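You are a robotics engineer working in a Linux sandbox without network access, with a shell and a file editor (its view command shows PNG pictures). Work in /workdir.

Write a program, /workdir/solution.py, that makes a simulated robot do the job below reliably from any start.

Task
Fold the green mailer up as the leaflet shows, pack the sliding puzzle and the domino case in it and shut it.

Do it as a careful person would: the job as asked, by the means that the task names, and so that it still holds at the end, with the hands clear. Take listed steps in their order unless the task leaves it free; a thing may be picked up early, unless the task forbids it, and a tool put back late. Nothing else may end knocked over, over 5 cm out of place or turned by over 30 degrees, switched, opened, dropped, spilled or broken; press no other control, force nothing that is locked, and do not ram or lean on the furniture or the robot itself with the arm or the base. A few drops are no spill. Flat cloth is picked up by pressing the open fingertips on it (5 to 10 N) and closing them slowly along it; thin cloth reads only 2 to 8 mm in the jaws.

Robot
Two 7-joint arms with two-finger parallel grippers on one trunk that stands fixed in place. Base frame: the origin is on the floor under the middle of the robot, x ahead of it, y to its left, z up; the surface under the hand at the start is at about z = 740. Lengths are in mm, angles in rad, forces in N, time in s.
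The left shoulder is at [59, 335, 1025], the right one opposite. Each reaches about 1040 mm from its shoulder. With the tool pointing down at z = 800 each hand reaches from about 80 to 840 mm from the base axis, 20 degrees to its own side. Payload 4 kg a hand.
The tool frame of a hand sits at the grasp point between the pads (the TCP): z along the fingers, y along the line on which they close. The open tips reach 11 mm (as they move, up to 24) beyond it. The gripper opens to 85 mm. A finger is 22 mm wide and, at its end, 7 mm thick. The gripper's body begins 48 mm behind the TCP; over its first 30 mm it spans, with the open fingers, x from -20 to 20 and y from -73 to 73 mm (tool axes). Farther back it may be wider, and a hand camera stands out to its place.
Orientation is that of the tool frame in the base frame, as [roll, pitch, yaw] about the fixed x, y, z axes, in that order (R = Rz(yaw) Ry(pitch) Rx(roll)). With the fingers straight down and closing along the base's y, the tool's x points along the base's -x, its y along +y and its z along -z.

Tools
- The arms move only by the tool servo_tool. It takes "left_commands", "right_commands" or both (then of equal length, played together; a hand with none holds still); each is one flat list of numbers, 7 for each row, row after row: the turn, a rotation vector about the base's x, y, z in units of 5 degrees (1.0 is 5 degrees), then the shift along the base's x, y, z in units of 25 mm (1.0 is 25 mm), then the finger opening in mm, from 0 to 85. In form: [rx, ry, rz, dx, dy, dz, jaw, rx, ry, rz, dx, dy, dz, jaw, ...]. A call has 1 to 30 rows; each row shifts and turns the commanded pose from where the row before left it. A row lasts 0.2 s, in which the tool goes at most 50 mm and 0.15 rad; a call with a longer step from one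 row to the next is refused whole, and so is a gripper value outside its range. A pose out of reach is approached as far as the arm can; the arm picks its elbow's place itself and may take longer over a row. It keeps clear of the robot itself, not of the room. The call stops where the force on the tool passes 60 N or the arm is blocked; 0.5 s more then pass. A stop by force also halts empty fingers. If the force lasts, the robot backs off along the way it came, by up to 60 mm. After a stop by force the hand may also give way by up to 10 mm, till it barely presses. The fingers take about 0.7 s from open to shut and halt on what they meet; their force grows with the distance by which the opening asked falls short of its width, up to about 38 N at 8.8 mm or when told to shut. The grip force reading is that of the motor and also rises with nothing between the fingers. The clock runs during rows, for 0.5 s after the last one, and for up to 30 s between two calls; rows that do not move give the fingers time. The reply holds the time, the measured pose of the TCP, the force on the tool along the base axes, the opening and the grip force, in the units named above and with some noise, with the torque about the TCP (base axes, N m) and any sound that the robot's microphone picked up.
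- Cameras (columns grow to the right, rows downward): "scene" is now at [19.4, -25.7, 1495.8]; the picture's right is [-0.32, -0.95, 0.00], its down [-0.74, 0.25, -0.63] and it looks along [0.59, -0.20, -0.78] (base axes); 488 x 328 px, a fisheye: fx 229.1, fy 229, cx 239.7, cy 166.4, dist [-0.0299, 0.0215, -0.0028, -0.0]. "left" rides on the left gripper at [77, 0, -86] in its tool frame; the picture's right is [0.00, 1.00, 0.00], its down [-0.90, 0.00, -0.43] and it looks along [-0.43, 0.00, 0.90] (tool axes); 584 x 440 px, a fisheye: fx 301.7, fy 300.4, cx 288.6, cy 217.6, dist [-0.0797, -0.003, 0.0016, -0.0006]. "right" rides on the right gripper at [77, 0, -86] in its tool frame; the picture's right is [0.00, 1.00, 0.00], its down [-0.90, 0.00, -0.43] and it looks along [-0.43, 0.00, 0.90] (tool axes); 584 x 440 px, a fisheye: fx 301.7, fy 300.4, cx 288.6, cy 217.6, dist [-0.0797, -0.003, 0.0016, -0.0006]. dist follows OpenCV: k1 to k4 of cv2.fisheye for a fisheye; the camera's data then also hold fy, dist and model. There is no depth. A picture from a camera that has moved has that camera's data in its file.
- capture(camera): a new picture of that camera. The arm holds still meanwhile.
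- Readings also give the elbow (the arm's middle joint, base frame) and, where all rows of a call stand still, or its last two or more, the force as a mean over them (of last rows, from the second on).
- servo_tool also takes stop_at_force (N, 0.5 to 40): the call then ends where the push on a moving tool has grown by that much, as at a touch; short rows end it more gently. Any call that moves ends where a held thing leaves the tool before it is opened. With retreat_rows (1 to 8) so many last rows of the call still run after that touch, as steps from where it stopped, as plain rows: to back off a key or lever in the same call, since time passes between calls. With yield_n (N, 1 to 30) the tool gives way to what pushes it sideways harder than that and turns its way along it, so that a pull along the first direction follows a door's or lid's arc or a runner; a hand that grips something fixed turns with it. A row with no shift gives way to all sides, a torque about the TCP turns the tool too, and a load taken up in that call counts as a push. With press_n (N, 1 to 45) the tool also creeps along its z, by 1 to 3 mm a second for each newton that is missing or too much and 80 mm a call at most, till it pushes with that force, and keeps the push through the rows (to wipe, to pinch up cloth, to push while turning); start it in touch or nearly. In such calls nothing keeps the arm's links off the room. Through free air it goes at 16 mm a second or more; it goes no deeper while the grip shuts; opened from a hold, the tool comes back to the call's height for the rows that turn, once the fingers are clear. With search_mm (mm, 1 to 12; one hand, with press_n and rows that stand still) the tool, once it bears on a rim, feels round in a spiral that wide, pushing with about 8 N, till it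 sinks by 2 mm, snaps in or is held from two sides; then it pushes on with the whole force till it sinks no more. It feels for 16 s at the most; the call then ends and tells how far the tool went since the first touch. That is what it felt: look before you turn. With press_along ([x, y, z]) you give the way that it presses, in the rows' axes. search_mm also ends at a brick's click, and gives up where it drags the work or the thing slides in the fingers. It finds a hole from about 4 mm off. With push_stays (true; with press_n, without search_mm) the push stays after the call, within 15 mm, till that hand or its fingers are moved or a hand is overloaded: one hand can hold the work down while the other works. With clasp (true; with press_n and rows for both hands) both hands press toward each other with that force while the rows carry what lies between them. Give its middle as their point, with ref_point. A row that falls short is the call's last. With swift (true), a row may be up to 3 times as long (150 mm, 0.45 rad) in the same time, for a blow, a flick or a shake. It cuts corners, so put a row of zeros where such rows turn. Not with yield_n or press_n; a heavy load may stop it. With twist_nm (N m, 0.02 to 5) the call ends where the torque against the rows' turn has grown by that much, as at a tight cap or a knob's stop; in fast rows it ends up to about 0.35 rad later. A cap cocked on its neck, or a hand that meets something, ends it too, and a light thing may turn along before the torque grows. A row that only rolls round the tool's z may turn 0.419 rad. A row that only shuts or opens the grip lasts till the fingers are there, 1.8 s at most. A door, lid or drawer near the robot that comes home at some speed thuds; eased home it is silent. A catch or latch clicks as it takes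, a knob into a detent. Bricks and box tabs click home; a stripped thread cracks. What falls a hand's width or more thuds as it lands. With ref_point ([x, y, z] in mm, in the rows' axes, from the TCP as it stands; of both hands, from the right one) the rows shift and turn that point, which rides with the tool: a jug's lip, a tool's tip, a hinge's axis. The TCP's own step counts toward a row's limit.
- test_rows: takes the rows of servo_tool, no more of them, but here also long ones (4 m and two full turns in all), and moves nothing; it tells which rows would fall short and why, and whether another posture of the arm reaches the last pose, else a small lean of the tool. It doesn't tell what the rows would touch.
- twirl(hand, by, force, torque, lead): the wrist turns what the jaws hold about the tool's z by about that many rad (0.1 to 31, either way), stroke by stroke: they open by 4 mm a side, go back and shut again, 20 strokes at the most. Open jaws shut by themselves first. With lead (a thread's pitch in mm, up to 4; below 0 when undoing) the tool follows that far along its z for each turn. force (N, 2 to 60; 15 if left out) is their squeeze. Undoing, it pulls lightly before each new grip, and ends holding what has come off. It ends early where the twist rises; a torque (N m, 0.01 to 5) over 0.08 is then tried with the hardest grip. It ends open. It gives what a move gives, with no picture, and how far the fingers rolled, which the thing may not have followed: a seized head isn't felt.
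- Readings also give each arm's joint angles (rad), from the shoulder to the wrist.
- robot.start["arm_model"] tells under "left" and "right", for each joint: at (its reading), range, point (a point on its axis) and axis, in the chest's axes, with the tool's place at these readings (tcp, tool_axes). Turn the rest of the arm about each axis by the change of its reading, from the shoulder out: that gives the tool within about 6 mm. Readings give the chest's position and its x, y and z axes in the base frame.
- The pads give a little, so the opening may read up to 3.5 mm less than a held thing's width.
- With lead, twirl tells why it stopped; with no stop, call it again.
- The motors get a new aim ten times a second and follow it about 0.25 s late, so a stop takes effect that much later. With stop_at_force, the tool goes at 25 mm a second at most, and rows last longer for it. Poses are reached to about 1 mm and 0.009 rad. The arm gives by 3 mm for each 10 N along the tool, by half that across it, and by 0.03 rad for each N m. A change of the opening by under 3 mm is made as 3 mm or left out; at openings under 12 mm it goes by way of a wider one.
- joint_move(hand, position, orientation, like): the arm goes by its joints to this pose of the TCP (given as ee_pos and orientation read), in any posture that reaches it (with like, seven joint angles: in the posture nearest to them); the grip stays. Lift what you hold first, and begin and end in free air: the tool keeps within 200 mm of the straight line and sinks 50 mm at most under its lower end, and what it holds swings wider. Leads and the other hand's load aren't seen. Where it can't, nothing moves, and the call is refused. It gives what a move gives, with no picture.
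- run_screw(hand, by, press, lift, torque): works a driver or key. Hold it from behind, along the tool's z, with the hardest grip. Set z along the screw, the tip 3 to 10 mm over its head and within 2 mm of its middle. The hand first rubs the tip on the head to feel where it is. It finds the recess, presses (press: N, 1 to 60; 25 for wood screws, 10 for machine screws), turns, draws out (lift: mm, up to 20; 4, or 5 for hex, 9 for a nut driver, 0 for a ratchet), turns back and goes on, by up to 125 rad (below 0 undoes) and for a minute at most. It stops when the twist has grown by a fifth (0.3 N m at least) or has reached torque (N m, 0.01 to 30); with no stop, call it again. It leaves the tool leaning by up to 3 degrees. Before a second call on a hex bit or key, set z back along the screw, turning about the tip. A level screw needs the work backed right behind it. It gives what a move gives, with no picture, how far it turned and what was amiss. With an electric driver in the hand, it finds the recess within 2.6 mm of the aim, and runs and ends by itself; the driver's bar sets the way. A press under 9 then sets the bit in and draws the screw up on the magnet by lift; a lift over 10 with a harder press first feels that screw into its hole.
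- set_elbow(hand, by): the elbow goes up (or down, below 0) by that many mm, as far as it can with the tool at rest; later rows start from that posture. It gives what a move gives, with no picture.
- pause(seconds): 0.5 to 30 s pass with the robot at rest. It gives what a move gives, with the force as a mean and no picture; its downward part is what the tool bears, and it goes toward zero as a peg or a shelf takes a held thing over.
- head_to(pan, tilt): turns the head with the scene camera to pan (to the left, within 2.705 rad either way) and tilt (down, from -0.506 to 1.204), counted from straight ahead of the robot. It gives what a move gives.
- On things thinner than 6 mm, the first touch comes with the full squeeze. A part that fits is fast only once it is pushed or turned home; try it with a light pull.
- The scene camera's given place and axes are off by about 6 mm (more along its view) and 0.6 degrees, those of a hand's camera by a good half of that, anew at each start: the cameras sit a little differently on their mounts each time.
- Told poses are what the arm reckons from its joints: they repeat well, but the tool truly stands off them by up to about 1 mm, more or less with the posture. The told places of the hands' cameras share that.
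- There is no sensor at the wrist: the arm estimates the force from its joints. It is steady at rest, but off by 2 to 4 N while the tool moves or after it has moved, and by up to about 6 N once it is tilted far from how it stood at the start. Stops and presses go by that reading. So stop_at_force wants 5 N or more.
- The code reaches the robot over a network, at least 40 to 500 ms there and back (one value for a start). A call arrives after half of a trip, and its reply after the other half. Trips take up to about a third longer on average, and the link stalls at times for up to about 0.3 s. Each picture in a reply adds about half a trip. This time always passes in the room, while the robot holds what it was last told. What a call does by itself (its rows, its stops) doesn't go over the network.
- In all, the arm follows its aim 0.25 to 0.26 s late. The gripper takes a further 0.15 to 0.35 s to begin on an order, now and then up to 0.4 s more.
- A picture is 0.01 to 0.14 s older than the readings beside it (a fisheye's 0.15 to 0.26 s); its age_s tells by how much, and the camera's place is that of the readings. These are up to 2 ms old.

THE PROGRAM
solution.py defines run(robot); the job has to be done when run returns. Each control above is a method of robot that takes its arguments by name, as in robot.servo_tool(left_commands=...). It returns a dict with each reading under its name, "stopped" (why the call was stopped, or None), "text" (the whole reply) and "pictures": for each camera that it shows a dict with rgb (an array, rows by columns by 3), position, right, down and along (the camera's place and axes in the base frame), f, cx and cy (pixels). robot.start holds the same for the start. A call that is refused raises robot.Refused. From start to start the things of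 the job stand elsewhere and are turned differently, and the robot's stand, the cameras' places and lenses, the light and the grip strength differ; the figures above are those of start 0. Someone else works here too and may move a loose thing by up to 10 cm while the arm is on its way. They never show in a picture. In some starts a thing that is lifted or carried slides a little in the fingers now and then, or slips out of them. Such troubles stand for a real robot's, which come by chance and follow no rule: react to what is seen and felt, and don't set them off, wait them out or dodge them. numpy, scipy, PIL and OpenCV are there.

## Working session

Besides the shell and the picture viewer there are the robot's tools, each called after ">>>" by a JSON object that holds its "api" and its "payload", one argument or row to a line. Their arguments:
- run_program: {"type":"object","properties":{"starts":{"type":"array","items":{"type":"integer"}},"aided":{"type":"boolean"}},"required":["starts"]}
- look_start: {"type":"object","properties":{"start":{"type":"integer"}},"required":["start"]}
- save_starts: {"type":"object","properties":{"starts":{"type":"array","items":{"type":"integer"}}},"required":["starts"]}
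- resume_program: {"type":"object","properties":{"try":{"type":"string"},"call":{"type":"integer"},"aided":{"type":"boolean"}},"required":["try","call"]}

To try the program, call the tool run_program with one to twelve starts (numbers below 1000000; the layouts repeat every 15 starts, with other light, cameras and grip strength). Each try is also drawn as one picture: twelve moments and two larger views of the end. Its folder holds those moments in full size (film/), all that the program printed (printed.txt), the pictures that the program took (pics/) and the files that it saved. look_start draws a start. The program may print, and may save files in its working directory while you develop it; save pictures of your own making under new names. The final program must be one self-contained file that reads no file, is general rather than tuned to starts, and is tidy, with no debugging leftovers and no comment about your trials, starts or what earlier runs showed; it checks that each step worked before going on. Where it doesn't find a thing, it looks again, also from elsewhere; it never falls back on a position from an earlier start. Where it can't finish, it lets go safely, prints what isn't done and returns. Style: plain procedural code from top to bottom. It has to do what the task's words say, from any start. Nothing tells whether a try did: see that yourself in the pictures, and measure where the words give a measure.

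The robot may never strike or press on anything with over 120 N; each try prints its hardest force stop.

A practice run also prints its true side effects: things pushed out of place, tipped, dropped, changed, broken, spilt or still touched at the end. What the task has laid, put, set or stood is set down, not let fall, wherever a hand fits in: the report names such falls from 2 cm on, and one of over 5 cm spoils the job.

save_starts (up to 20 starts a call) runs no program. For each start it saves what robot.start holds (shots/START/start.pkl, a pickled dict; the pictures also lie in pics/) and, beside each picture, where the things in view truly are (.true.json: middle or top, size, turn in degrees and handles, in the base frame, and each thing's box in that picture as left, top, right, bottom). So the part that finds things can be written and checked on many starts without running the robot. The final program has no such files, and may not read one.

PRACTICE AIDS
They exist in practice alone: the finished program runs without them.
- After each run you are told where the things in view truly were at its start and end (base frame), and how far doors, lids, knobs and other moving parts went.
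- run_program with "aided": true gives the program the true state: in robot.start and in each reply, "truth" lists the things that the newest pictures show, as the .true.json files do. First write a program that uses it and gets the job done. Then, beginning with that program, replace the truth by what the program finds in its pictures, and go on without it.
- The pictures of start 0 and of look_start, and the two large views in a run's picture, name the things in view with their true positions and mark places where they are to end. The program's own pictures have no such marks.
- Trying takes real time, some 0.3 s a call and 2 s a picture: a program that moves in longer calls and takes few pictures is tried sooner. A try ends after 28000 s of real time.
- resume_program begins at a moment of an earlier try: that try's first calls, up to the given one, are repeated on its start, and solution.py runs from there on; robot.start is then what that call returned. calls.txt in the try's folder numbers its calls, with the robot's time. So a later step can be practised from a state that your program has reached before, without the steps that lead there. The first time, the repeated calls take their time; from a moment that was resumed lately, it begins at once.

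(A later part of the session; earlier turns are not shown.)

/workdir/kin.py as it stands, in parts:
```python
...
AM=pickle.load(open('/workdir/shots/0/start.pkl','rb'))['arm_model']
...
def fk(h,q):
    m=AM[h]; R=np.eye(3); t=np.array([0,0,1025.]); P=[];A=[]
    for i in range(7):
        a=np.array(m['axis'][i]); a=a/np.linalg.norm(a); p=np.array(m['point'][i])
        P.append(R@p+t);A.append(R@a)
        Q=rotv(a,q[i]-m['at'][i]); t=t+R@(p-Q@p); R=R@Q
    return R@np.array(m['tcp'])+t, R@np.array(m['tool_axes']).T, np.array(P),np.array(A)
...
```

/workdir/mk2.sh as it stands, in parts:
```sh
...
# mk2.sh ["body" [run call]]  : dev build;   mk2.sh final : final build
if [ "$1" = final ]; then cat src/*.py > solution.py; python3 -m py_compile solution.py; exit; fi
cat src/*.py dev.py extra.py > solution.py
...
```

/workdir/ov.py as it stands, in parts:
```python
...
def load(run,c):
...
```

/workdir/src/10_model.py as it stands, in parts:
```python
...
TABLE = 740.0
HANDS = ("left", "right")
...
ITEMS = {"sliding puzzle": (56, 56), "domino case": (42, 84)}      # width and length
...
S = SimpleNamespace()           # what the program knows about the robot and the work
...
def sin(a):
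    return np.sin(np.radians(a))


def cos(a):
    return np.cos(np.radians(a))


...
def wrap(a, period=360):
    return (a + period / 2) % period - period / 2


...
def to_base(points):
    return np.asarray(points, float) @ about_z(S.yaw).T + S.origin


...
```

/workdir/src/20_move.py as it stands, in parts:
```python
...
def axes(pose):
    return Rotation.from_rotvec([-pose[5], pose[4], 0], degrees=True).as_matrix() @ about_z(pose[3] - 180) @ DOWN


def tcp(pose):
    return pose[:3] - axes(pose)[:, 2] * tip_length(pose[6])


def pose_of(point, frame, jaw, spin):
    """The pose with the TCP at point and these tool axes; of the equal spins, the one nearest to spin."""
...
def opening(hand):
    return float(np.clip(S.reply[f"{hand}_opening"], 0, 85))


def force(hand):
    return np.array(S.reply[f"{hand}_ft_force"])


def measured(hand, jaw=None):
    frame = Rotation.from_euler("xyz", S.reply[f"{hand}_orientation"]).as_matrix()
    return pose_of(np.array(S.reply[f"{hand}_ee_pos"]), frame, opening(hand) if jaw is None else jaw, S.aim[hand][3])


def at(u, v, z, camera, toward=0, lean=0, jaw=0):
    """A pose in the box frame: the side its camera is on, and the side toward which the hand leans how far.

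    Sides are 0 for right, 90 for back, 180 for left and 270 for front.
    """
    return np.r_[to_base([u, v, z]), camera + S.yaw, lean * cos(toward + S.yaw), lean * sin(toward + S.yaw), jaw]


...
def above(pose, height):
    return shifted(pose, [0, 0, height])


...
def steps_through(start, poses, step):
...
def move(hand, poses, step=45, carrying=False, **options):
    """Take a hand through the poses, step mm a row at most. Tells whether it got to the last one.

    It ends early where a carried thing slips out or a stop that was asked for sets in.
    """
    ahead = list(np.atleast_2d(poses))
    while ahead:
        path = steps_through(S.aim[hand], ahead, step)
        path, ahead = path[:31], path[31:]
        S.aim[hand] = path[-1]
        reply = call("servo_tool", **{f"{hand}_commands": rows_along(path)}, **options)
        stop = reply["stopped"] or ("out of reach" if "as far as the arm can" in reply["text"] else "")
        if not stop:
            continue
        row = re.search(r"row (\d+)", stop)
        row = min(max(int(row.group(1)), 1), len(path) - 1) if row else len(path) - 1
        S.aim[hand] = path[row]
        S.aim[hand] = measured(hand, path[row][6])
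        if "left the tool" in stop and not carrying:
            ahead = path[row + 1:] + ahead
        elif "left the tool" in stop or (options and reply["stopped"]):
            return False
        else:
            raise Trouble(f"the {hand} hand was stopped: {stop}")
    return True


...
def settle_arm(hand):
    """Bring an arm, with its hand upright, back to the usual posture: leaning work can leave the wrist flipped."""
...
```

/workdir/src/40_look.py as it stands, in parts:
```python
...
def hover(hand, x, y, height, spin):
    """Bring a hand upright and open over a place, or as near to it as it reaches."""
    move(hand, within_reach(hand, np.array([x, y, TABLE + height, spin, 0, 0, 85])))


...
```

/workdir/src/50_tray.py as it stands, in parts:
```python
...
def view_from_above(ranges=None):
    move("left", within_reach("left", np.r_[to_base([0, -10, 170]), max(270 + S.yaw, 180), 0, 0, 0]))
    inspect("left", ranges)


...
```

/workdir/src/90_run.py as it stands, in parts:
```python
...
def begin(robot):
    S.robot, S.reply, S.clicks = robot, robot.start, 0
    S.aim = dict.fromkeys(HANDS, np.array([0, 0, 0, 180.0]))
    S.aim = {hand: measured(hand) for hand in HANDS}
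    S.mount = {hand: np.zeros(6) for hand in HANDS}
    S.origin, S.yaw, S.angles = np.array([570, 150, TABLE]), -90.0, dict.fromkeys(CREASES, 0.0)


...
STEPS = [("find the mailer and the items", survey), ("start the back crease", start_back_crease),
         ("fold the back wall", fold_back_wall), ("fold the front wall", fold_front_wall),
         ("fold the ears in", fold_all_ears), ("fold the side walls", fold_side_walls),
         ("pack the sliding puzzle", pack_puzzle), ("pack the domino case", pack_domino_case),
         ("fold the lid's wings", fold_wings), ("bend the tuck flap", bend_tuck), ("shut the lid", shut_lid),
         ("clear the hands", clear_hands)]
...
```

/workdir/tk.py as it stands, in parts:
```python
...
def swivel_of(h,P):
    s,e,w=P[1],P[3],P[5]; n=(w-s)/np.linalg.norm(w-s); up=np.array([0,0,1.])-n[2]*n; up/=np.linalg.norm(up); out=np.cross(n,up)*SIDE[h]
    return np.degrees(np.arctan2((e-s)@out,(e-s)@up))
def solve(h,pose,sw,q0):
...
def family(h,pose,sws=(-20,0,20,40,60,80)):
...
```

```bash
cd /workdir && ls runs/045_start0 | grep -v cap; sed -n '178,182p' runs/045_start0/calls.txt | cut -c1-300; python3 lg.py 045_start0 58 176 right | grep -v captu | sed 's/aim.* j / j /' | awk '{k=$0; sub(/.* j /,"",k); if(k!=p) print; p=k}' | cut -c1-170 | head -70
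```

```text
calls.txt
film
film.png
log.txt
notes.txt
pics
printed.txt
saved.pkl
solution.py
178 403.8 s servo_tool
179 405.0 s servo_tool
180 409.9 s servo_tool
181 412.0 s servo_tool
182 414.9 s servo_tool
59 servo steps>start_back_crease t=116.1 | r [ 412.4 -175.8  259.9]  j [-0.4, 0.4, -0.9, 1.6, 0.4, 1.3, 2.6] el [222.0, -406.0, 1406.0]
65 servo steps>start_back_crease t=127.2 | r [ -35.3 -103.7   -7.7]  j [1.2, 1.0, -0.2, 2.0, 2.3, 0.9, 0.1] el [207.0, -8.0, 1253.0]
66 servo start_back_crease>sweep t=131.0 | r [-20.9  53.6 145.4]  j [1.0, 0.8, -0.0, 1.6, 1.8, 0.4, 0.9] el [215.0, -89.0, 1333.0]
67 servo start_back_crease>sweep t=134.4 | r [-30.7 -93.7  46.4]  j [1.1, 0.9, -0.2, 2.0, 2.2, 0.8, 0.2] el [196.0, -43.0, 1300.0]
68 servo steps>start_back_crease t=136.4 | r [ -35.4 -158.1  201.4]  j [1.2, 0.4, -0.3, 2.1, 1.6, 0.7, 0.7] el [126.0, -161.0, 1404.0]
69 servo start_back_crease>lift_off t=137.8 | r [ -35.3 -158.   200.4]  j [1.2, 0.5, -0.3, 2.1, 1.6, 0.7, 0.7] el [126.0, -160.0, 1404.0]
71 servo steps>start_back_crease t=142.4 | r [ -35.9 -158.   201.2]  j [1.2, 0.4, -0.3, 2.1, 1.6, 0.7, 0.7] el [126.0, -160.0, 1404.0]
76 servo steps>fold_back_wall t=155.3 | r [ -1.2 -38.7 101.1]  j [1.1, 0.8, -0.1, 1.9, 2.0, 0.8, 0.6] el [191.0, -53.0, 1313.0]
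77 servo hold_flat>press_on t=156.3 | r [ -1.3 -38.5  32.2]  j [1.1, 1.0, -0.1, 1.9, 2.1, 0.8, 0.4] el [211.0, -15.0, 1259.0]
78 servo hold_flat>press_on t=157.6 | r [ -0.9 -38.9  17.6]  j [1.1, 1.0, -0.1, 1.9, 2.1, 0.9, 0.4] el [215.0, -8.0, 1247.0]
79 servo hold_flat>press_on t=158.8 | r [ -1.2 -38.8  11.3]  j [1.1, 1.0, -0.1, 1.9, 2.1, 0.9, 0.3] el [216.0, -5.0, 1241.0]
80 servo press_on>bear_down t=159.8 | r [ -1.3 -38.7  11.2]  j [1.1, 1.0, -0.1, 1.9, 2.1, 0.9, 0.3] el [216.0, -4.0, 1240.0]
81 servo press_on>bear_down t=160.8 | r [ -1.2 -38.7  11.1]  j [1.1, 1.0, -0.1, 1.9, 2.2, 0.9, 0.3] el [216.0, -3.0, 1239.0]
82 servo press_on>bear_down t=161.6 | r [ -1.2 -38.8  11.1]  j [1.1, 1.0, -0.1, 1.9, 2.2, 0.9, 0.3] el [216.0, -2.0, 1238.0]
85 pause fold_back_wall>wait t=183.7 | r [ -1.1 -38.9  11.1]  j [1.1, 1.0, -0.1, 1.9, 2.2, 0.9, 0.3] el [216.0, -2.0, 1237.0]
86 servo fold_back_wall>sweep t=186.9 | r [ -1.1 -38.8  11.1]  j [1.1, 1.0, -0.1, 1.9, 2.2, 0.9, 0.3] el [216.0, -2.0, 1238.0]
88 servo fold_back_wall>lift_off t=190.0 | r [ -2.6 -37.7  18. ]  j [1.1, 1.0, -0.1, 1.9, 2.1, 0.9, 0.4] el [215.0, -8.0, 1247.0]
90 servo steps>fold_back_wall t=194.9 | r [229.  -48.7 200.9]  j [0.2, 0.8, -0.8, 1.2, 0.6, 1.4, 2.6] el [351.0, -288.0, 1326.0]
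92 servo fold_back_wall>view_from_above t=200.2 | r [229.3 -48.8 200.5]  j [0.2, 0.8, -0.8, 1.2, 0.6, 1.4, 2.6] el [350.0, -288.0, 1326.0]
94 servo steps>fold_front_wall t=201.7 | r [228.8 -50.  200.6]  j [0.2, 0.8, -0.8, 1.2, 0.6, 1.4, 2.6] el [351.0, -288.0, 1326.0]
95 servo hold_flat>press_on t=202.9 | r [228.9 -50.  200.6]  j [0.2, 0.8, -0.8, 1.2, 0.6, 1.4, 2.6] el [350.0, -288.0, 1326.0]
96 servo hold_flat>press_on t=204.2 | r [228.8 -49.9 200.6]  j [0.2, 0.8, -0.8, 1.2, 0.6, 1.4, 2.6] el [351.0, -288.0, 1326.0]
100 servo steps>fold_front_wall t=211.8 | r [ -33.3 -110.8  -26. ]  j [1.0, 1.1, -0.4, 2.1, 2.4, 1.0, 0.1] el [262.0, -19.0, 1224.0]
101 servo fold_front_wall>sweep t=215.7 | r [  7.5 -17.3  28.1]  j [0.1, 1.2, -0.9, 1.8, 2.8, 0.1, 0.4] el [452.0, -316.0, 1177.0]
102 pause fold_front_wall>wait t=231.3 | r [  7.8 -15.3  26. ]  j [0.1, 1.2, -0.9, 1.8, 2.8, 0.1, 0.4] el [453.0, -314.0, 1175.0]
103 servo fold_front_wall>sweep t=233.7 | r [-18.3 -81.5  34.6]  j [0.3, 1.3, -1.0, 2.2, 2.7, 1.2, 0.5] el [448.0, -211.0, 1136.0]
104 servo steps>fold_front_wall t=235.7 | r [   7.3 -122.   148.2]  j [0.2, 1.0, -1.2, 2.3, 2.4, 1.1, 0.6] el [404.0, -262.0, 1257.0]
105 servo fold_front_wall>lift_off t=237.3 | r [   7.4 -121.6  148.5]  j [0.2, 1.0, -1.2, 2.3, 2.4, 1.1, 0.6] el [404.0, -263.0, 1257.0]
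107 servo fold_front_wall>park t=242.3 | r [298.7  11.9 260.7]  j [-0.4, 0.9, -1.5, 1.4, 0.9, 1.1, 2.5] el [359.0, -466.0, 1288.0]
108 joint park>settle_arm t=245.4 | r [299.4  10.8 259.8]  j [0.2, 0.8, -0.6, 0.8, 0.4, 1.6, 2.5] el [360.0, -262.0, 1312.0]
109 servo fold_front_wall>park t=253.0 | r [300.1  10.1 260.4]  j [0.5, 0.8, 0.2, 0.8, -0.2, 1.6, -1.4] el [317.0, -189.0, 1327.0]
110 servo fold_front_wall>park t=253.8 | r [299.8   9.3 259.4]  j [0.5, 0.8, 0.3, 0.8, -0.2, 1.6, -1.5] el [315.0, -186.0, 1327.0]
111 servo fold_front_wall>view_from_above t=255.3 | r [300.   10.1 259.9]  j [0.5, 0.8, 0.3, 0.8, -0.2, 1.6, -1.5] el [316.0, -186.0, 1327.0]
116 servo fold_all_ears>grab t=264.6 | r [ 21.4 -60.7 179.8]  j [0.8, 0.7, 0.1, 1.2, -0.4, 1.2, -1.7] el [261.0, -131.0, 1337.0]
118 servo fold_all_ears>grab t=266.0 | r [ 21.6 -60.2  90.1]  j [0.8, 0.8, 0.1, 1.3, -0.4, 1.0, -1.6] el [284.0, -113.0, 1307.0]
119 servo fold_all_ears>grab t=267.2 | r [ 22.2 -59.8  29.9]  j [0.8, 0.9, 0.1, 1.3, -0.5, 0.9, -1.6] el [303.0, -100.0, 1280.0]
120 servo fold_all_ears>grab t=269.1 | r [39.8 12.3 29.7]  j [0.8, 0.9, 0.1, 1.3, -0.5, 0.9, -1.6] el [304.0, -99.0, 1279.0]
121 servo fold_all_ears>carry t=271.5 | r [ 22.  -55.1  30.1]  j [1.0, 0.8, 0.2, 1.6, -0.6, 0.6, -2.0] el [227.0, -77.0, 1317.0]
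122 servo fold_all_ears>carry t=273.1 | r [ 21.9 -54.7  30.1]  j [1.0, 0.8, 0.2, 1.6, -0.6, 0.6, -2.0] el [228.0, -77.0, 1317.0]
126 servo fold_ear>sweep t=280.9 | r [ 20.3 -56.2  30. ]  j [1.0, 0.8, 0.2, 1.6, -0.6, 0.6, -2.0] el [228.0, -78.0, 1316.0]
128 servo fold_ear>sweep t=287.1 | r [ 20.3 -56.2  30. ]  j [1.0, 0.8, 0.2, 1.6, -0.6, 0.6, -2.0] el [228.0, -77.0, 1316.0]
129 servo fold_ears>fold_ear t=288.1 | r [ 20.1 -56.1  30.2]  j [1.0, 0.8, 0.2, 1.6, -0.6, 0.6, -2.0] el [228.0, -78.0, 1317.0]
130 servo fold_all_ears>fold_ears t=289.5 | r [ 20.1 -56.2  30.3]  j [1.0, 0.8, 0.2, 1.6, -0.6, 0.6, -2.0] el [228.0, -77.0, 1317.0]
131 servo fold_ears>fold_ear t=291.1 | r [ 20.4 -56.   30. ]  j [1.0, 0.8, 0.2, 1.6, -0.6, 0.6, -2.0] el [228.0, -78.0, 1317.0]
132 servo fold_ear>sweep t=294.9 | r [ 20.  -55.8  30.4]  j [1.0, 0.8, 0.2, 1.6, -0.6, 0.6, -2.0] el [227.0, -77.0, 1317.0]
133 pause fold_ear>wait t=298.6 | r [ 20.2 -56.   30.2]  j [1.0, 0.8, 0.2, 1.6, -0.6, 0.6, -2.0] el [228.0, -77.0, 1317.0]
134 servo fold_ear>sweep t=301.0 | r [ 20.1 -56.1  30.2]  j [1.0, 0.8, 0.2, 1.6, -0.6, 0.6, -2.0] el [228.0, -77.0, 1316.0]
138 servo change_hands>park t=305.9 | r [ 20.  -55.9  30.2]  j [1.0, 0.8, 0.2, 1.6, -0.6, 0.6, -2.0] el [228.0, -77.0, 1317.0]
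139 joint park>settle_arm t=306.9 | r [ 20.  -55.9  30.2]  j [1.0, 0.8, 0.2, 1.6, -0.6, 0.6, -2.0] el [228.0, -77.0, 1316.0]
141 servo change_hands>park t=314.9 | r [ 20.1 -55.9  30.2]  j [1.0, 0.8, 0.2, 1.6, -0.6, 0.6, -2.0] el [228.0, -77.0, 1317.0]
142 servo change_hands>release t=316.8 | r [ 20.2 -56.1  32.1]  j [1.0, 0.8, 0.2, 1.6, -0.6, 0.6, -2.0] el [228.0, -77.0, 1316.0]
143 servo change_hands>release t=318.9 | r [ 20.3 -55.9 201.9]  j [1.1, 0.6, 0.3, 1.4, -0.5, 1.0, -2.2] el [173.0, -129.0, 1377.0]
144 servo change_hands>park t=321.2 | r [300.4   9.7 259.3]  j [0.7, 0.3, 0.4, 1.6, -0.3, 1.2, -1.8] el [164.0, -246.0, 1424.0]
145 joint park>settle_arm t=325.8 | r [300.    9.8 260.1]  j [0.0, 0.5, -0.8, 1.5, 0.3, 1.3, -2.4] el [248.0, -330.0, 1401.0]
146 servo change_hands>park t=332.6 | r [300.2  10.2 260.1]  j [-0.2, 1.0, -1.7, 1.5, 1.0, 1.8, 1.2] el [394.0, -406.0, 1270.0]
147 servo change_hands>park t=334.1 | r [300.   10.  259.8]  j [-0.2, 1.0, -1.7, 1.5, 1.0, 1.7, 1.8] el [393.0, -405.0, 1272.0]
148 servo change_hands>grab t=336.3 | r [299.9   9.7 259.8]  j [-0.2, 1.0, -1.7, 1.5, 1.0, 1.7, 1.8] el [393.0, -406.0, 1272.0]
150 servo change_hands>grab t=337.7 | r [300.6  11.7 259.8]  j [-0.2, 1.0, -1.7, 1.5, 1.0, 1.7, 1.8] el [393.0, -405.0, 1272.0]
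152 servo change_hands>grab t=340.8 | r [300.6  11.7 259.8]  j [-0.2, 1.0, -1.7, 1.5, 1.0, 1.7, 1.8] el [393.0, -405.0, 1271.0]
153 servo fold_all_ears>fold_ears t=342.6 | r [190.4 -60.1 150.5]  j [-0.5, 1.4, -1.8, 2.2, 1.4, 0.9, 1.4] el [419.0, -537.0, 1101.0]
154 servo fold_ears>fold_ear t=344.5 | r [114.6 -82.1  23.3]  j [-0.4, 1.8, -1.5, 2.2, 2.1, 0.7, 1.2] el [434.0, -491.0, 918.0]
155 servo fold_ear>sweep t=348.3 | r [ 51.7 -33.4  16.8]  j [-0.1, 1.6, -1.6, 1.6, 1.2, 1.0, 1.8] el [479.0, -363.0, 1004.0]
157 servo fold_ear>sweep t=354.4 | r [104.4 -33.9  17.1]  j [-0.4, 1.8, -1.4, 2.1, 2.0, 0.6, 1.4] el [442.0, -491.0, 953.0]
158 servo fold_ears>fold_ear t=355.4 | r [162.4 -33.6  57.4]  j [-0.5, 1.6, -1.4, 2.1, 1.7, 0.5, 1.5] el [418.0, -551.0, 1002.0]
159 servo fold_all_ears>fold_ears t=356.9 | r [189.7 105.6  80. ]  j [-0.5, 1.7, -1.6, 1.7, 1.2, 0.8, 2.2] el [417.0, -548.0, 977.0]
160 servo fold_ears>fold_ear t=358.3 | r [115.5  83.4  20.7]  j [-0.4, 1.8, -1.5, 1.7, 1.4, 0.6, 2.0] el [442.0, -493.0, 954.0]
161 servo fold_ear>sweep t=362.2 | r [51.  36.3 18.8]  j [-0.0, 1.6, -1.5, 1.9, 2.2, 1.0, 1.0] el [480.0, -345.0, 1038.0]
163 servo fold_ear>sweep t=368.3 | r [104.9  36.6  20.9]  j [-0.4, 1.7, -1.4, 1.8, 1.6, 0.5, 1.8] el [446.0, -490.0, 977.0]
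164 servo fold_ears>fold_ear t=369.3 | r [162.6  35.7  60.8]  j [-0.5, 1.7, -1.5, 1.9, 1.4, 0.6, 1.9] el [420.0, -546.0, 995.0]
165 servo fold_all_ears>fold_ears t=370.9 | r [170.7 -29.5 170.7]  j [-0.1, 1.0, -1.6, 1.7, 1.0, 1.2, 1.6] el [413.0, -373.0, 1251.0]
```

```bash
cd /workdir && cat > sim.py <<'E'
"""kinematic stand-in for the robot"""
from tk import *
import re
LO,HI=np.array(AM['right']['range']).T
def track(h,q,p,R,W=np.ones(7),lam=1e-3,L=300,it=8):
    q=q.copy()
    for _ in range(it):
        x,Q,P,A=fk(h,q); e=np.r_[(p-x)/L,Rot.from_matrix(R@Q.T).as_rotvec()]
        if abs(e).max()<2e-4: break
        J=np.vstack([np.cross(A,x-P).T/L,A.T]); w=W.copy()
        for _ in range(3):
            dq=w*(J.T@np.linalg.solve((J*w)@J.T+lam*np.eye(6),e)); bad=((q+dq>HI-0.03)&(dq>0))|((q+dq<LO+0.03)&(dq<0))
            if not bad.any(): break
            w[bad]=0
        q=np.clip(q+dq*min(1,0.3/abs(dq).max()),LO,HI)
    return q,np.linalg.norm(e[:3])*L+100*np.linalg.norm(e[3:])
def joints(run,n,h):
    blk=[b for b in open(f'runs/{run}/log.txt').read().split('== ') if b.startswith(f'{n} ')][0]
    return np.array(eval(re.search(h+r'_joint angles: (.*)',blk).group(1)))
def follow(h,q,poses,step=20,**k):
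    for p in steps_through(poses[0],poses[1:],step): q,e=track(h,q,tcp(p),axes(p),**k)
    return q
if __name__=='__main__':
    import pickle
    run='045_start0'; sv=pickle.load(open(f'runs/{run}/saved.pkl','rb')); aim=lambda n,h:np.array(sv[n]['aim'][h][1])
    def place(n): S.origin=np.array(sv[n]['origin'][1]); S.yaw=sv[n]['yaw']
    cases=[]
    place(65); U=lambda v,z:at(-35,v,z,270,280,50); cases.append(('right',59,65,[aim(59,'right'),U(-150,120),U(-145,-25),U(-110,-25),aim(65,'right')]))
    for a,b in ((75,76),(106,107),(143,144),(152,153),(164,165),(178,179)):
        try: joints(run,a,'right')
        except: a-=2
        cases.append(('right',a,b,[aim(a,'right'),aim(b,'right')]))
    cases.append(('right',108,110,[np.r_[aim(110,'right')[:3],180,0,0,0],aim(110,'right')]))
    place(180); keys=[(185, 78, 76, 20), (150, 84, 76, 32), (122, 90, 74, 46), (94, 96, 66, 58), (66, 94, 52, 62),(48, 78, 38, 62), (42, 57, 26, 56)]
    cases.append(('right',179,180,[at((u + jaw / 2 * cos(lean)), -4, z - jaw / 2 * sin(lean), 270, 0, lean, jaw) for u, z, lean, jaw in keys]))
    for h,a,b,ps in cases:
        q=follow(h,joints(run,a,h),ps); print(a,b,'start',joints(run,a,h),'\n   real',joints(run,b,h),'\n   sim ',q)
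E
python3 sim.py
```

```text
59 65 start [-0.39  0.45 -0.87  1.57  0.35  1.29  2.62] 
   real [ 1.16  1.   -0.22  2.01  2.26  0.9   0.12] 
   sim  [ 1.09  1.03 -0.32  2.01  2.26  0.98  0.18]
75 76 start [ 1.23  0.45 -0.27  2.06  1.62  0.73  0.74] 
   real [ 1.15  0.82 -0.12  1.89  1.96  0.77  0.56] 
   sim  [ 1.14  0.82 -0.13  1.89  1.97  0.78  0.55]
106 107 start [ 0.22  1.   -1.22  2.32  2.45  1.1   0.55] 
   real [-0.39  0.91 -1.47  1.43  0.92  1.1   2.54] 
   sim  [-0.4   0.88 -1.42  1.44  0.87  1.06  2.57]
143 144 start [ 1.08  0.58  0.31  1.41 -0.45  0.98 -2.19] 
   real [ 0.73  0.32  0.42  1.59 -0.29  1.22 -1.8 ] 
   sim  [ 0.74  0.32  0.43  1.59 -0.3   1.22 -1.8 ]
152 153 start [-0.19  0.96 -1.71  1.46  0.96  1.75  1.78] 
   real [-0.49  1.4  -1.76  2.16  1.44  0.86  1.42] 
   sim  [-0.5   1.4  -1.76  2.16  1.43  0.85  1.42]
164 165 start [-0.51  1.66 -1.51  1.91  1.41  0.61  1.89] 
   real [-0.09  1.02 -1.56  1.69  1.03  1.23  1.57] 
   sim  [-0.08  1.03 -1.56  1.69  1.03  1.24  1.57]
178 179 start [-0.48  1.45 -1.11  2.21  2.89  0.23  0.42] 
   real [-0.67  1.63 -1.1   1.99  2.77 -0.26  0.7 ] 
   sim  [-0.68  1.66 -1.14  1.99  2.98 -0.24  0.5 ]
108 110 start [ 0.24  0.83 -0.57  0.76  0.41  1.63  2.52] 
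   real [ 0.53  0.77  0.26  0.8  -0.18  1.59 -1.51] 
   sim  [ 0.53  0.77  0.27  0.79 -0.18  1.6  -1.51]
179 180 start [-0.67  1.63 -1.1   1.99  2.77 -0.26  0.7 ] 
   real [ 0.67  0.77 -0.06  1.7   2.43 -0.48 -0.07] 
   sim  [ 0.64  0.78 -0.11  1.69  2.5  -0.47 -0.13]
```

```bash
cd /workdir
cat > dry.py <<'E'
"""dry.py EDGE [work_y] [from] [to] [-v]: kinematic dry run of the program"""
import sys,glob,traceback
from sim import *
for f in sorted(glob.glob('src/*.py')): exec(compile(open(f).read(),f,'exec'))
import sim,tk; sim.S=tk.S=S
np.set_printoptions(precision=1,suppress=True,linewidth=220)
def all_postures(h,p,R,step=8):
    pose=pose_of(p,R,0,180); out=[]
    for sw,q in family(h,pose,range(-64,100,step)):
        if q is None: continue
        for f in (q,wrap(q*[1,1,1,1,1,-1,1]+[0,0,0,0,np.pi,0,np.pi],2*np.pi)):
            for g in (f,wrap(f*[1,-1,1,1,1,1,1]+[np.pi,0,np.pi,0,0,0,0],2*np.pi)):
                if np.all(g>LO+.05) and np.all(g<HI-.05): out.append((sw,g))
    return out
def body(P,x):
    pts=np.vstack([np.linspace(P[1],P[3],8)[4:],np.linspace(P[3],P[5],8),np.linspace(P[5],x,5)])
    return np.hypot(pts[:,0],pts[:,1]).min()
class Fake:
    class Refused(Exception): pass
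    def __init__(s):
        s.q={h:np.array(AM[h]['at']) for h in HANDS}; s.c={h:fk(h,s.q[h])[:2] for h in HANDS}; s.jaw=dict.fromkeys(HANDS,85); s.start=s.rep(); s.t=0; s.stats={}
    def rep(s):
        r={'text':'','stopped':None,'t':0}
        for h in HANDS: r.update({h+'_ee_pos':s.c[h][0],h+'_orientation':Rotation.from_matrix(s.c[h][1]).as_euler('xyz'),h+'_opening':s.jaw[h],h+'_ft_force':[0,0,0],h+'_joint angles':s.q[h].tolist()})
        return r
    def rec(s,h,e):
        who='>'.join([f.name for f in traceback.extract_stack() if f.filename.startswith('src') and f.name not in('move','call','sweep','press_on','hold_flat','lift_off','set_jaw','run','hover')][-2:])
        x,_,P,_=fk(h,s.q[h]); q=s.q[h]; m=np.minimum(q-LO,HI-q); sw=swivel_of(h,P)
        if not s.log or s.log[-1]['k']!=(who,h):
            old=[l for l in s.log[-3:] if l['k']==(who,h)]
            s.log.append(s.log.pop(s.log.index(old[0])) if old else dict(k=(who,h),m=9,j=0,e=0,b=999,lo=999,hi=-999))
        l=s.log[-1]
        if m.min()<l['m']: l['m'],l['j']=m.min(),m.argmin()+1
        l.update(e=max(l['e'],e),b=min(l['b'],body(P,x)),lo=min(l['lo'],sw),hi=max(l['hi'],sw),q=q.round(1).tolist())
    log=[]
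    def servo_tool(s,**k):
        for h in HANDS:
            for row in np.reshape(k.get(h+'_commands',[]),(-1,7)):
                p,R=s.c[h]; s.c[h]=(p+25*row[3:6],Rotation.from_rotvec(5*row[:3],degrees=True).as_matrix()@R); s.jaw[h]=row[6]; s.t+=.2
                s.q[h],e=track(h,s.q[h],*s.c[h]); s.rec(h,e)
        s.t+=.9; return s.rep()
    def joint_move(s,hand,position,orientation,like):
        p,R=np.array(position),Rotation.from_euler('xyz',orientation).as_matrix(); c=all_postures(hand,p,R)
        if not c: raise s.Refused('none')
        s.q[hand]=min(c,key=lambda a:np.linalg.norm(a[1]-like))[1]; s.c[hand]=(p,R); s.rec(hand,0); s.t+=4; return s.rep()
    def pause(s,seconds): s.t+=seconds; return s.rep()
def look(hand,ranges): return True
def bear_down(*a,**k): S.clicks+=2
def press_on(hand,pose,push): move(hand,[above(pose,20),pose])
def holds_card(h): return True
def holds_item(n): return True
def slide_to_edge(): S.origin,S.yaw=np.array([S.edge+72,S.work_y,TABLE]),-65; view_from_above()
def take(h): pass
def find_item(shot,name,x,y,reach,height):
    if reach==60: return np.r_[to_base([33,0,0])[:2],0]
    return np.r_[x,y,0] if reach==20 else S.items[name]
def feel_down(pose): move('right',pose); return 0
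def dry(edge,y,a=1,b=99,verbose=False,items=((554,-200,80),(529,-302,164))):
    R=Fake(); R.log.clear(); begin(R); S.edge,S.work_y=edge,y; S.items=dict(zip(ITEMS,np.array(items,float)))
    for h in HANDS: settle_arm(h)
    hover('right',480,-250,260,180)
    for i,(what,step) in enumerate(STEPS[1:b],1):
        R.log.clear(); step()
        if i<a: continue
        print(f'-- {what} t={R.t:.0f}')
        for l in R.log:
            bad=l['m']<0.15 or l['e']>2 or l['b']<190 or l['lo']<-35 or l['hi']>105
            if bad or verbose: print(f"{'!' if bad else ' '} {l['k'][1][0]} {l['k'][0][-38:]:38} j{l['j']} {l['m']:.2f} err {l['e']:.0f} body {l['b']:.0f} sw {l['lo']:.0f}..{l['hi']:.0f} {l['q']}")
if __name__=='__main__':
    A=[int(a) for a in sys.argv[1:] if a!='-v']; dry(*(A+[410,200][len(A):]),verbose='-v' in sys.argv)
E
python3 - <<'E'
from dry import *
for q in ([1.634,0.86,0.611,2.019,-0.766,-0.377,3.023],[1.721, 2.075, 2.299, 1.78, 1.271, -1.618, -0.237],[1.1,1.1,-0.1,1.9,2.2,0.9,0.3]):
    x,_,P,_=fk('right',np.array(q)); print(P[[1,3,5]].round().tolist(),body(P,x),swivel_of('right',P))
E
time python3 dry.py 410 200 1 99 -v
```

```text
[[65.0, -330.0, 1025.0], [46.0, -9.0, 1297.0], [200.0, 52.0, 1029.0]] 47.13902457986077 -24.899964598631648
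[[65.0, -329.0, 1025.0], [21.0, 34.0, 818.0], [246.0, 108.0, 1024.0]] 32.543915436695016 -138.99218002909345
[[65.0, -332.0, 1025.0], [235.0, 2.0, 1216.0], [222.0, 56.0, 907.0]] 208.55514296592406 6.40693638703517
-- start the back crease t=42
  l start_back_crease>view_from_above      j7 0.61 err 0 body 391 sw 20..23 [-0.1, 0.5, -0.7, 1.7, 0.3, 1.1, 2.1]
! r start_back_crease                      j4 0.32 err 0 body 114 sw 3..21 [1.2, 0.4, -0.3, 2.1, 1.7, 0.7, 0.7]
  l start_back_crease                      j6 0.57 err 0 body 330 sw -5..19 [0.4, 0.4, 0.2, 1.7, -0.1, 1.0, -0.6]
-- fold the back wall t=90
! r fold_back_wall                         j7 0.32 err 0 body 136 sw 6..27 [0.3, 0.7, -0.6, 1.2, 0.4, 1.4, 2.7]
! l fold_back_wall                         j7 0.03 err 0 body 334 sw -4..69 [-0.8, 0.5, -1.1, 1.9, 0.5, 1.0, 2.2]
  l fold_back_wall>view_from_above         j4 0.63 err 0 body 420 sw 28..32 [-0.3, 0.6, -1.0, 1.7, 0.5, 1.1, 1.9]
-- fold the front wall t=139
! r fold_front_wall                        j4 0.15 err 0 body 7 sw -49..25 [1.7, 0.8, 1.0, 2.4, 0.6, -0.9, 1.7]
  l fold_front_wall                        j4 0.59 err 0 body 423 sw 27..31 [-0.3, 0.7, -0.9, 1.9, 0.7, 0.9, 1.8]
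  r park>settle_arm                        j6 0.37 err 0 body 377 sw 32..32 [0.2, 0.9, -0.6, 0.7, 0.5, 1.7, 2.5]
! r fold_front_wall>park                   j4 0.15 err 0 body 53 sw -37..31 [0.5, 0.8, 0.1, 0.7, -0.1, 1.6, -1.5]
  l fold_front_wall>view_from_above        j4 0.75 err 0 body 420 sw 31..31 [-0.3, 0.6, -1.0, 1.7, 0.5, 1.1, 1.9]
-- fold the ears in t=273
! l park>settle_arm                        j7 0.07 err 0 body 449 sw 40..40 [-1.5, 0.5, -1.6, 1.8, 0.5, 1.4, 3.0]
  l fold_all_ears>park                     j7 0.15 err 0 body 406 sw 23..38 [-1.5, 0.4, -1.4, 1.8, 0.4, 1.3, 2.7]
  r fold_all_ears>grab                     j6 0.49 err 0 body 290 sw -4..4 [0.7, 0.9, -0.1, 1.3, -0.3, 0.8, -1.7]
  r fold_all_ears>carry                    j4 0.94 err 0 body 248 sw -2..3 [0.9, 0.8, 0.1, 1.6, -0.5, 0.5, -2.1]
  l fold_all_ears>carry                    j7 0.40 err 0 body 435 sw 32..37 [-1.0, 0.6, -1.3, 2.0, 0.6, 1.1, 2.6]
! l fold_ears>fold_ear                     j7 0.04 err 0 body 475 sw 75..96 [-1.3, 1.7, -1.6, 1.6, 0.7, 1.3, 3.0]
! l fold_all_ears>fold_ears                j7 0.03 err 0 body 474 sw 42..96 [-1.2, 1.0, -1.7, 1.9, 0.8, 1.3, 2.5]
! l park>settle_arm                        j7 0.13 err 0 body 481 sw 48..48 [-1.2, 0.7, -1.4, 1.6, 0.7, 1.5, 2.9]
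  l change_hands>park                      j7 0.24 err 0 body 394 sw 6..71 [-0.6, 0.3, -0.3, 1.6, 0.1, 1.3, -1.2]
  r change_hands>release                   j7 0.80 err 0 body 232 sw -6..-2 [1.0, 0.6, 0.2, 1.4, -0.4, 1.0, -2.3]
  r park>settle_arm                        j7 0.63 err 0 body 375 sw 24..24 [0.0, 0.5, -0.8, 1.5, 0.4, 1.3, -2.4]
! r change_hands>park                      j6 0.14 err 0 body 232 sw -6..89 [-0.1, 1.1, -1.9, 1.5, 1.1, 1.9, 1.6]
  l change_hands>grab                      j4 0.26 err 0 body 370 sw 6..15 [-0.3, 0.6, -0.4, 2.3, -0.2, 0.3, -1.4]
! r fold_ears>fold_ear                     j2 0.13 err 0 body 337 sw 99..116 [-0.5, 1.8, -1.7, 1.9, 1.6, 0.8, 1.8]
! r fold_all_ears>fold_ears                j6 0.27 err 0 body 375 sw 83..112 [-0.1, 1.2, -1.7, 1.7, 1.2, 1.4, 1.5]
! r fold_all_ears>straighten_back_wall     j2 0.30 err 0 body 432 sw 88..114 [-0.2, 1.8, -1.9, 1.3, 1.1, 1.2, 2.3]
-- fold the side walls t=410
  r park>settle_arm                        j6 0.70 err 0 body 375 sw 24..24 [0.0, 0.5, -0.8, 1.5, 0.3, 1.3, 2.3]
! r fold_side_wall>park                    j2 0.42 err 0 body 375 sw 24..113 [0.0, 0.5, -0.8, 1.5, 0.3, 1.3, 2.3]
! r fold_side_wall>raise_right_wall        j4 0.05 err 0 body 140 sw 5..67 [-0.5, 1.4, -1.1, 2.2, 3.0, 0.3, 0.3]
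! r fold_side_wall>roll_wall               j5 0.05 err 0 body 231 sw -10..79 [1.0, 0.8, 0.3, 1.3, 2.9, -1.1, -0.7]
! r fold_side_walls>fold_side_wall         j5 0.10 err 0 body 233 sw -10..-4 [1.0, 0.7, 0.3, 1.2, 3.0, -1.3, -0.8]
  r park>settle_arm                        j6 0.70 err 0 body 375 sw 24..24 [0.0, 0.5, -0.8, 1.5, 0.3, 1.3, 2.3]
! r change_hands>park                      j5 0.04 err 0 body 233 sw -10..23 [0.7, 0.4, 0.2, 1.5, -0.1, 1.3, -2.0]
  l change_hands>release                   j4 0.28 err 0 body 366 sw 6..15 [-0.4, 0.2, -0.5, 2.0, -0.3, 0.9, -1.5]
  l park>settle_arm                        j6 0.73 err 0 body 430 sw 24..24 [-1.0, 0.4, -0.9, 1.6, 0.3, 1.3, -1.5]
! l change_hands>park                      j6 0.08 err 0 body 366 sw 6..94 [-1.1, 1.1, -2.0, 1.6, 1.1, 2.0, 2.5]
  r change_hands>grab                      j7 0.74 err 0 body 251 sw -3..2 [0.9, 0.8, -0.0, 1.6, -0.3, 0.5, -2.2]
! l park>settle_arm                        j7 0.13 err 0 body 481 sw 48..48 [-1.2, 0.7, -1.4, 1.6, 0.7, 1.5, 2.9]
! l fold_side_wall>park                    j6 0.08 err 0 body 481 sw 48..94 [-1.2, 0.7, -1.4, 1.6, 0.7, 1.5, 2.9]
  l fold_side_wall>raise_left_wall         j7 0.19 err 0 body 482 sw 48..57 [-1.3, 1.4, -0.9, 1.5, 0.1, 1.2, 2.1]
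! l fold_side_wall>roll_wall               j2 0.07 err 0 body 509 sw 58..122 [-0.7, 1.2, -1.7, 2.0, 1.2, 1.5, 1.8]
  l fold_side_walls>fold_side_wall         j6 0.44 err 0 body 517 sw 77..95 [-0.7, 1.1, -1.8, 1.9, 1.0, 1.6, 1.9]
-- pack the sliding puzzle t=452
  r pack_puzzle>carry                      j7 0.87 err 0 body 265 sw 2..2 [0.8, 0.9, -0.0, 1.4, -0.3, 0.6, -2.1]
  l pack_puzzle>carry                      j6 0.38 err 0 body 530 sw 80..82 [-0.9, 1.1, -1.8, 1.8, 1.1, 1.7, 2.2]
  r pack_puzzle>release                    j7 0.79 err 0 body 271 sw -0..2 [0.8, 0.7, 0.0, 1.3, -0.3, 1.0, -2.3]
! l pack_puzzle                            j6 0.13 err 0 body 540 sw 84..88 [-1.0, 1.1, -1.9, 1.4, 1.1, 1.9, 2.6]
  r pack>pick                              j6 0.75 err 0 body 277 sw 1..44 [0.1, 0.9, -0.5, 1.5, 0.6, 1.0, 0.6]
  r pack>carry_in                          j4 0.67 err 0 body 311 sw 22..43 [0.6, 1.1, -0.8, 1.0, 1.0, 1.3, 1.7]
  r carry_in>set_down                      j6 0.77 err 0 body 310 sw 42..42 [0.7, 1.1, -0.8, 1.0, 1.0, 1.3, 1.7]
  r pack>in_box                            j6 0.76 err 0 body 309 sw 42..43 [0.6, 1.0, -0.9, 1.1, 0.9, 1.2, 1.7]
-- pack the domino case t=481
  r pack>pick                              j7 0.64 err 0 body 339 sw 20..44 [-0.1, 0.9, -0.5, 1.7, 0.7, 0.9, 0.6]
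  r pack>carry_in                          j4 0.67 err 0 body 329 sw 21..47 [0.6, 1.1, -0.9, 1.1, 1.0, 1.1, 1.7]
  r carry_in>set_down                      j2 1.02 err 0 body 330 sw 45..46 [0.5, 1.0, -0.9, 1.2, 1.0, 1.0, 1.6]
  r pack>in_box                            j6 0.81 err 0 body 325 sw 45..45 [0.6, 1.0, -0.9, 1.1, 1.0, 1.2, 1.7]
-- fold the lid's wings t=618
  r park>settle_arm                        j6 0.64 err 0 body 392 sw 32..32 [-0.0, 0.6, -0.9, 1.3, 0.5, 1.4, 2.3]
  r fold_wings>park                        j6 0.64 err 0 body 311 sw -6..45 [0.6, 0.5, 0.2, 1.4, -0.1, 1.3, -2.0]
  r fold_wings>grab                        j6 0.76 err 0 body 264 sw -5..1 [0.8, 0.9, 0.0, 1.4, -0.4, 0.6, -2.1]
  r fold_wings>carry                       j7 0.96 err 0 body 277 sw 1..1 [0.7, 0.9, -0.0, 1.3, -0.4, 0.8, -2.0]
  l fold_wings>carry                       j6 0.18 err 0 body 524 sw 82..86 [-0.7, 1.2, -1.7, 1.5, 1.2, 1.7, 2.2]
! l park>settle_arm                        j7 0.06 err 0 body 472 sw 40..40 [-0.7, 0.7, -1.0, 1.1, 0.6, 1.5, 3.0]
! l fold_wing>park                         j6 0.13 err 0 body 447 sw 24..86 [-0.5, 0.6, -0.6, 1.1, 0.4, 1.5, 1.6]
  l fold_wings>fold_wing                   j7 0.29 err 0 body 459 sw 27..56 [-0.8, 0.7, -1.2, 1.6, 0.4, 1.2, 2.8]
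! l park>settle_arm                        j7 0.06 err 0 body 472 sw 40..40 [-0.7, 0.7, -1.0, 1.1, 0.6, 1.5, 3.0]
! l change_hands>park                      j7 0.03 err 0 body 406 sw -3..47 [-0.2, 0.6, 0.1, 1.1, -0.1, 1.4, -1.3]
  r change_hands>release                   j6 0.90 err 0 body 298 sw -1..1 [0.7, 0.7, 0.1, 1.1, -0.3, 1.1, -2.1]
  r park>settle_arm                        j6 0.51 err 0 body 400 sw 32..32 [0.0, 0.7, -0.8, 1.0, 0.5, 1.5, -2.2]
  r change_hands>park                      j6 0.18 err 0 body 298 sw -3..79 [-0.1, 1.1, -1.6, 1.0, 1.1, 1.9, 2.2]
  l change_hands>grab                      j6 0.66 err 0 body 371 sw -2..6 [0.0, 0.7, -0.1, 1.8, -0.4, 0.6, -1.3]
  r park>settle_arm                        j6 0.51 err 0 body 400 sw 32..32 [0.0, 0.7, -0.8, 1.0, 0.5, 1.5, 2.5]
  r fold_wing>park                         j6 0.18 err 0 body 375 sw 17..79 [0.2, 0.7, -0.4, 1.0, 0.2, 1.5, 1.1]
  r fold_wings>fold_wing                   j6 0.65 err 0 body 386 sw 19..63 [0.1, 0.7, -0.8, 1.4, 0.3, 1.1, 2.3]
  l fold_wings>release                     j4 0.74 err 0 body 369 sw 2..5 [0.1, 0.5, -0.1, 1.6, -0.3, 1.1, -1.5]
  l park>settle_arm                        j6 0.54 err 0 body 460 sw 32..32 [-0.6, 0.7, -0.8, 1.1, 0.5, 1.5, -1.6]
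  l fold_wings>park                        j6 0.31 err 0 body 369 sw -2..67 [-0.8, 0.9, -1.4, 1.1, 1.0, 1.7, 1.2]
-- bend the tuck flap t=650
  r park>settle_arm                        j6 0.51 err 0 body 399 sw 32..32 [0.0, 0.7, -0.8, 1.0, 0.5, 1.5, 2.5]
  r steady_mailer>park                     j7 0.49 err 0 body 375 sw 17..32 [0.2, 0.7, -0.4, 1.0, 0.2, 1.5, 1.1]
  r bend_tuck>steady_mailer                j2 0.58 err 0 body 384 sw 18..72 [-0.4, 1.6, -1.1, 1.5, -0.4, 0.5, 2.1]
! l bend_tuck                              j6 0.12 err 0 body 323 sw 9..66 [0.4, 0.5, -0.3, 2.4, 2.3, 1.0, -1.2]
-- shut the lid t=676
  l shut_lid                               j4 0.22 err 0 body 215 sw -27..24 [-0.1, 0.6, -0.7, 1.4, 0.4, 1.2, 0.9]
  r shut_lid                               j2 0.58 err 0 body 513 sw 68..72 [-0.5, 1.5, -1.1, 1.6, -0.4, 0.6, 2.1]
-- clear the hands t=695
  l park>settle_arm                        j6 0.55 err 0 body 461 sw 32..32 [-0.6, 0.7, -0.8, 1.1, 0.5, 1.5, 1.5]
! l clear_hands>park                       j7 0.15 err 0 body 393 sw 23..49 [-0.7, 0.8, -1.1, 1.1, 0.7, 1.6, 2.9]
  r park>settle_arm                        j6 0.52 err 0 body 400 sw 32..32 [0.0, 0.7, -0.8, 1.0, 0.5, 1.5, 0.9]
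  r clear_hands>park                       j6 0.43 err 0 body 402 sw 32..67 [-0.1, 0.8, -1.1, 1.0, 0.7, 1.6, 2.4]
real	0m6.855s
user	0m6.988s
sys	0m0.048s
```

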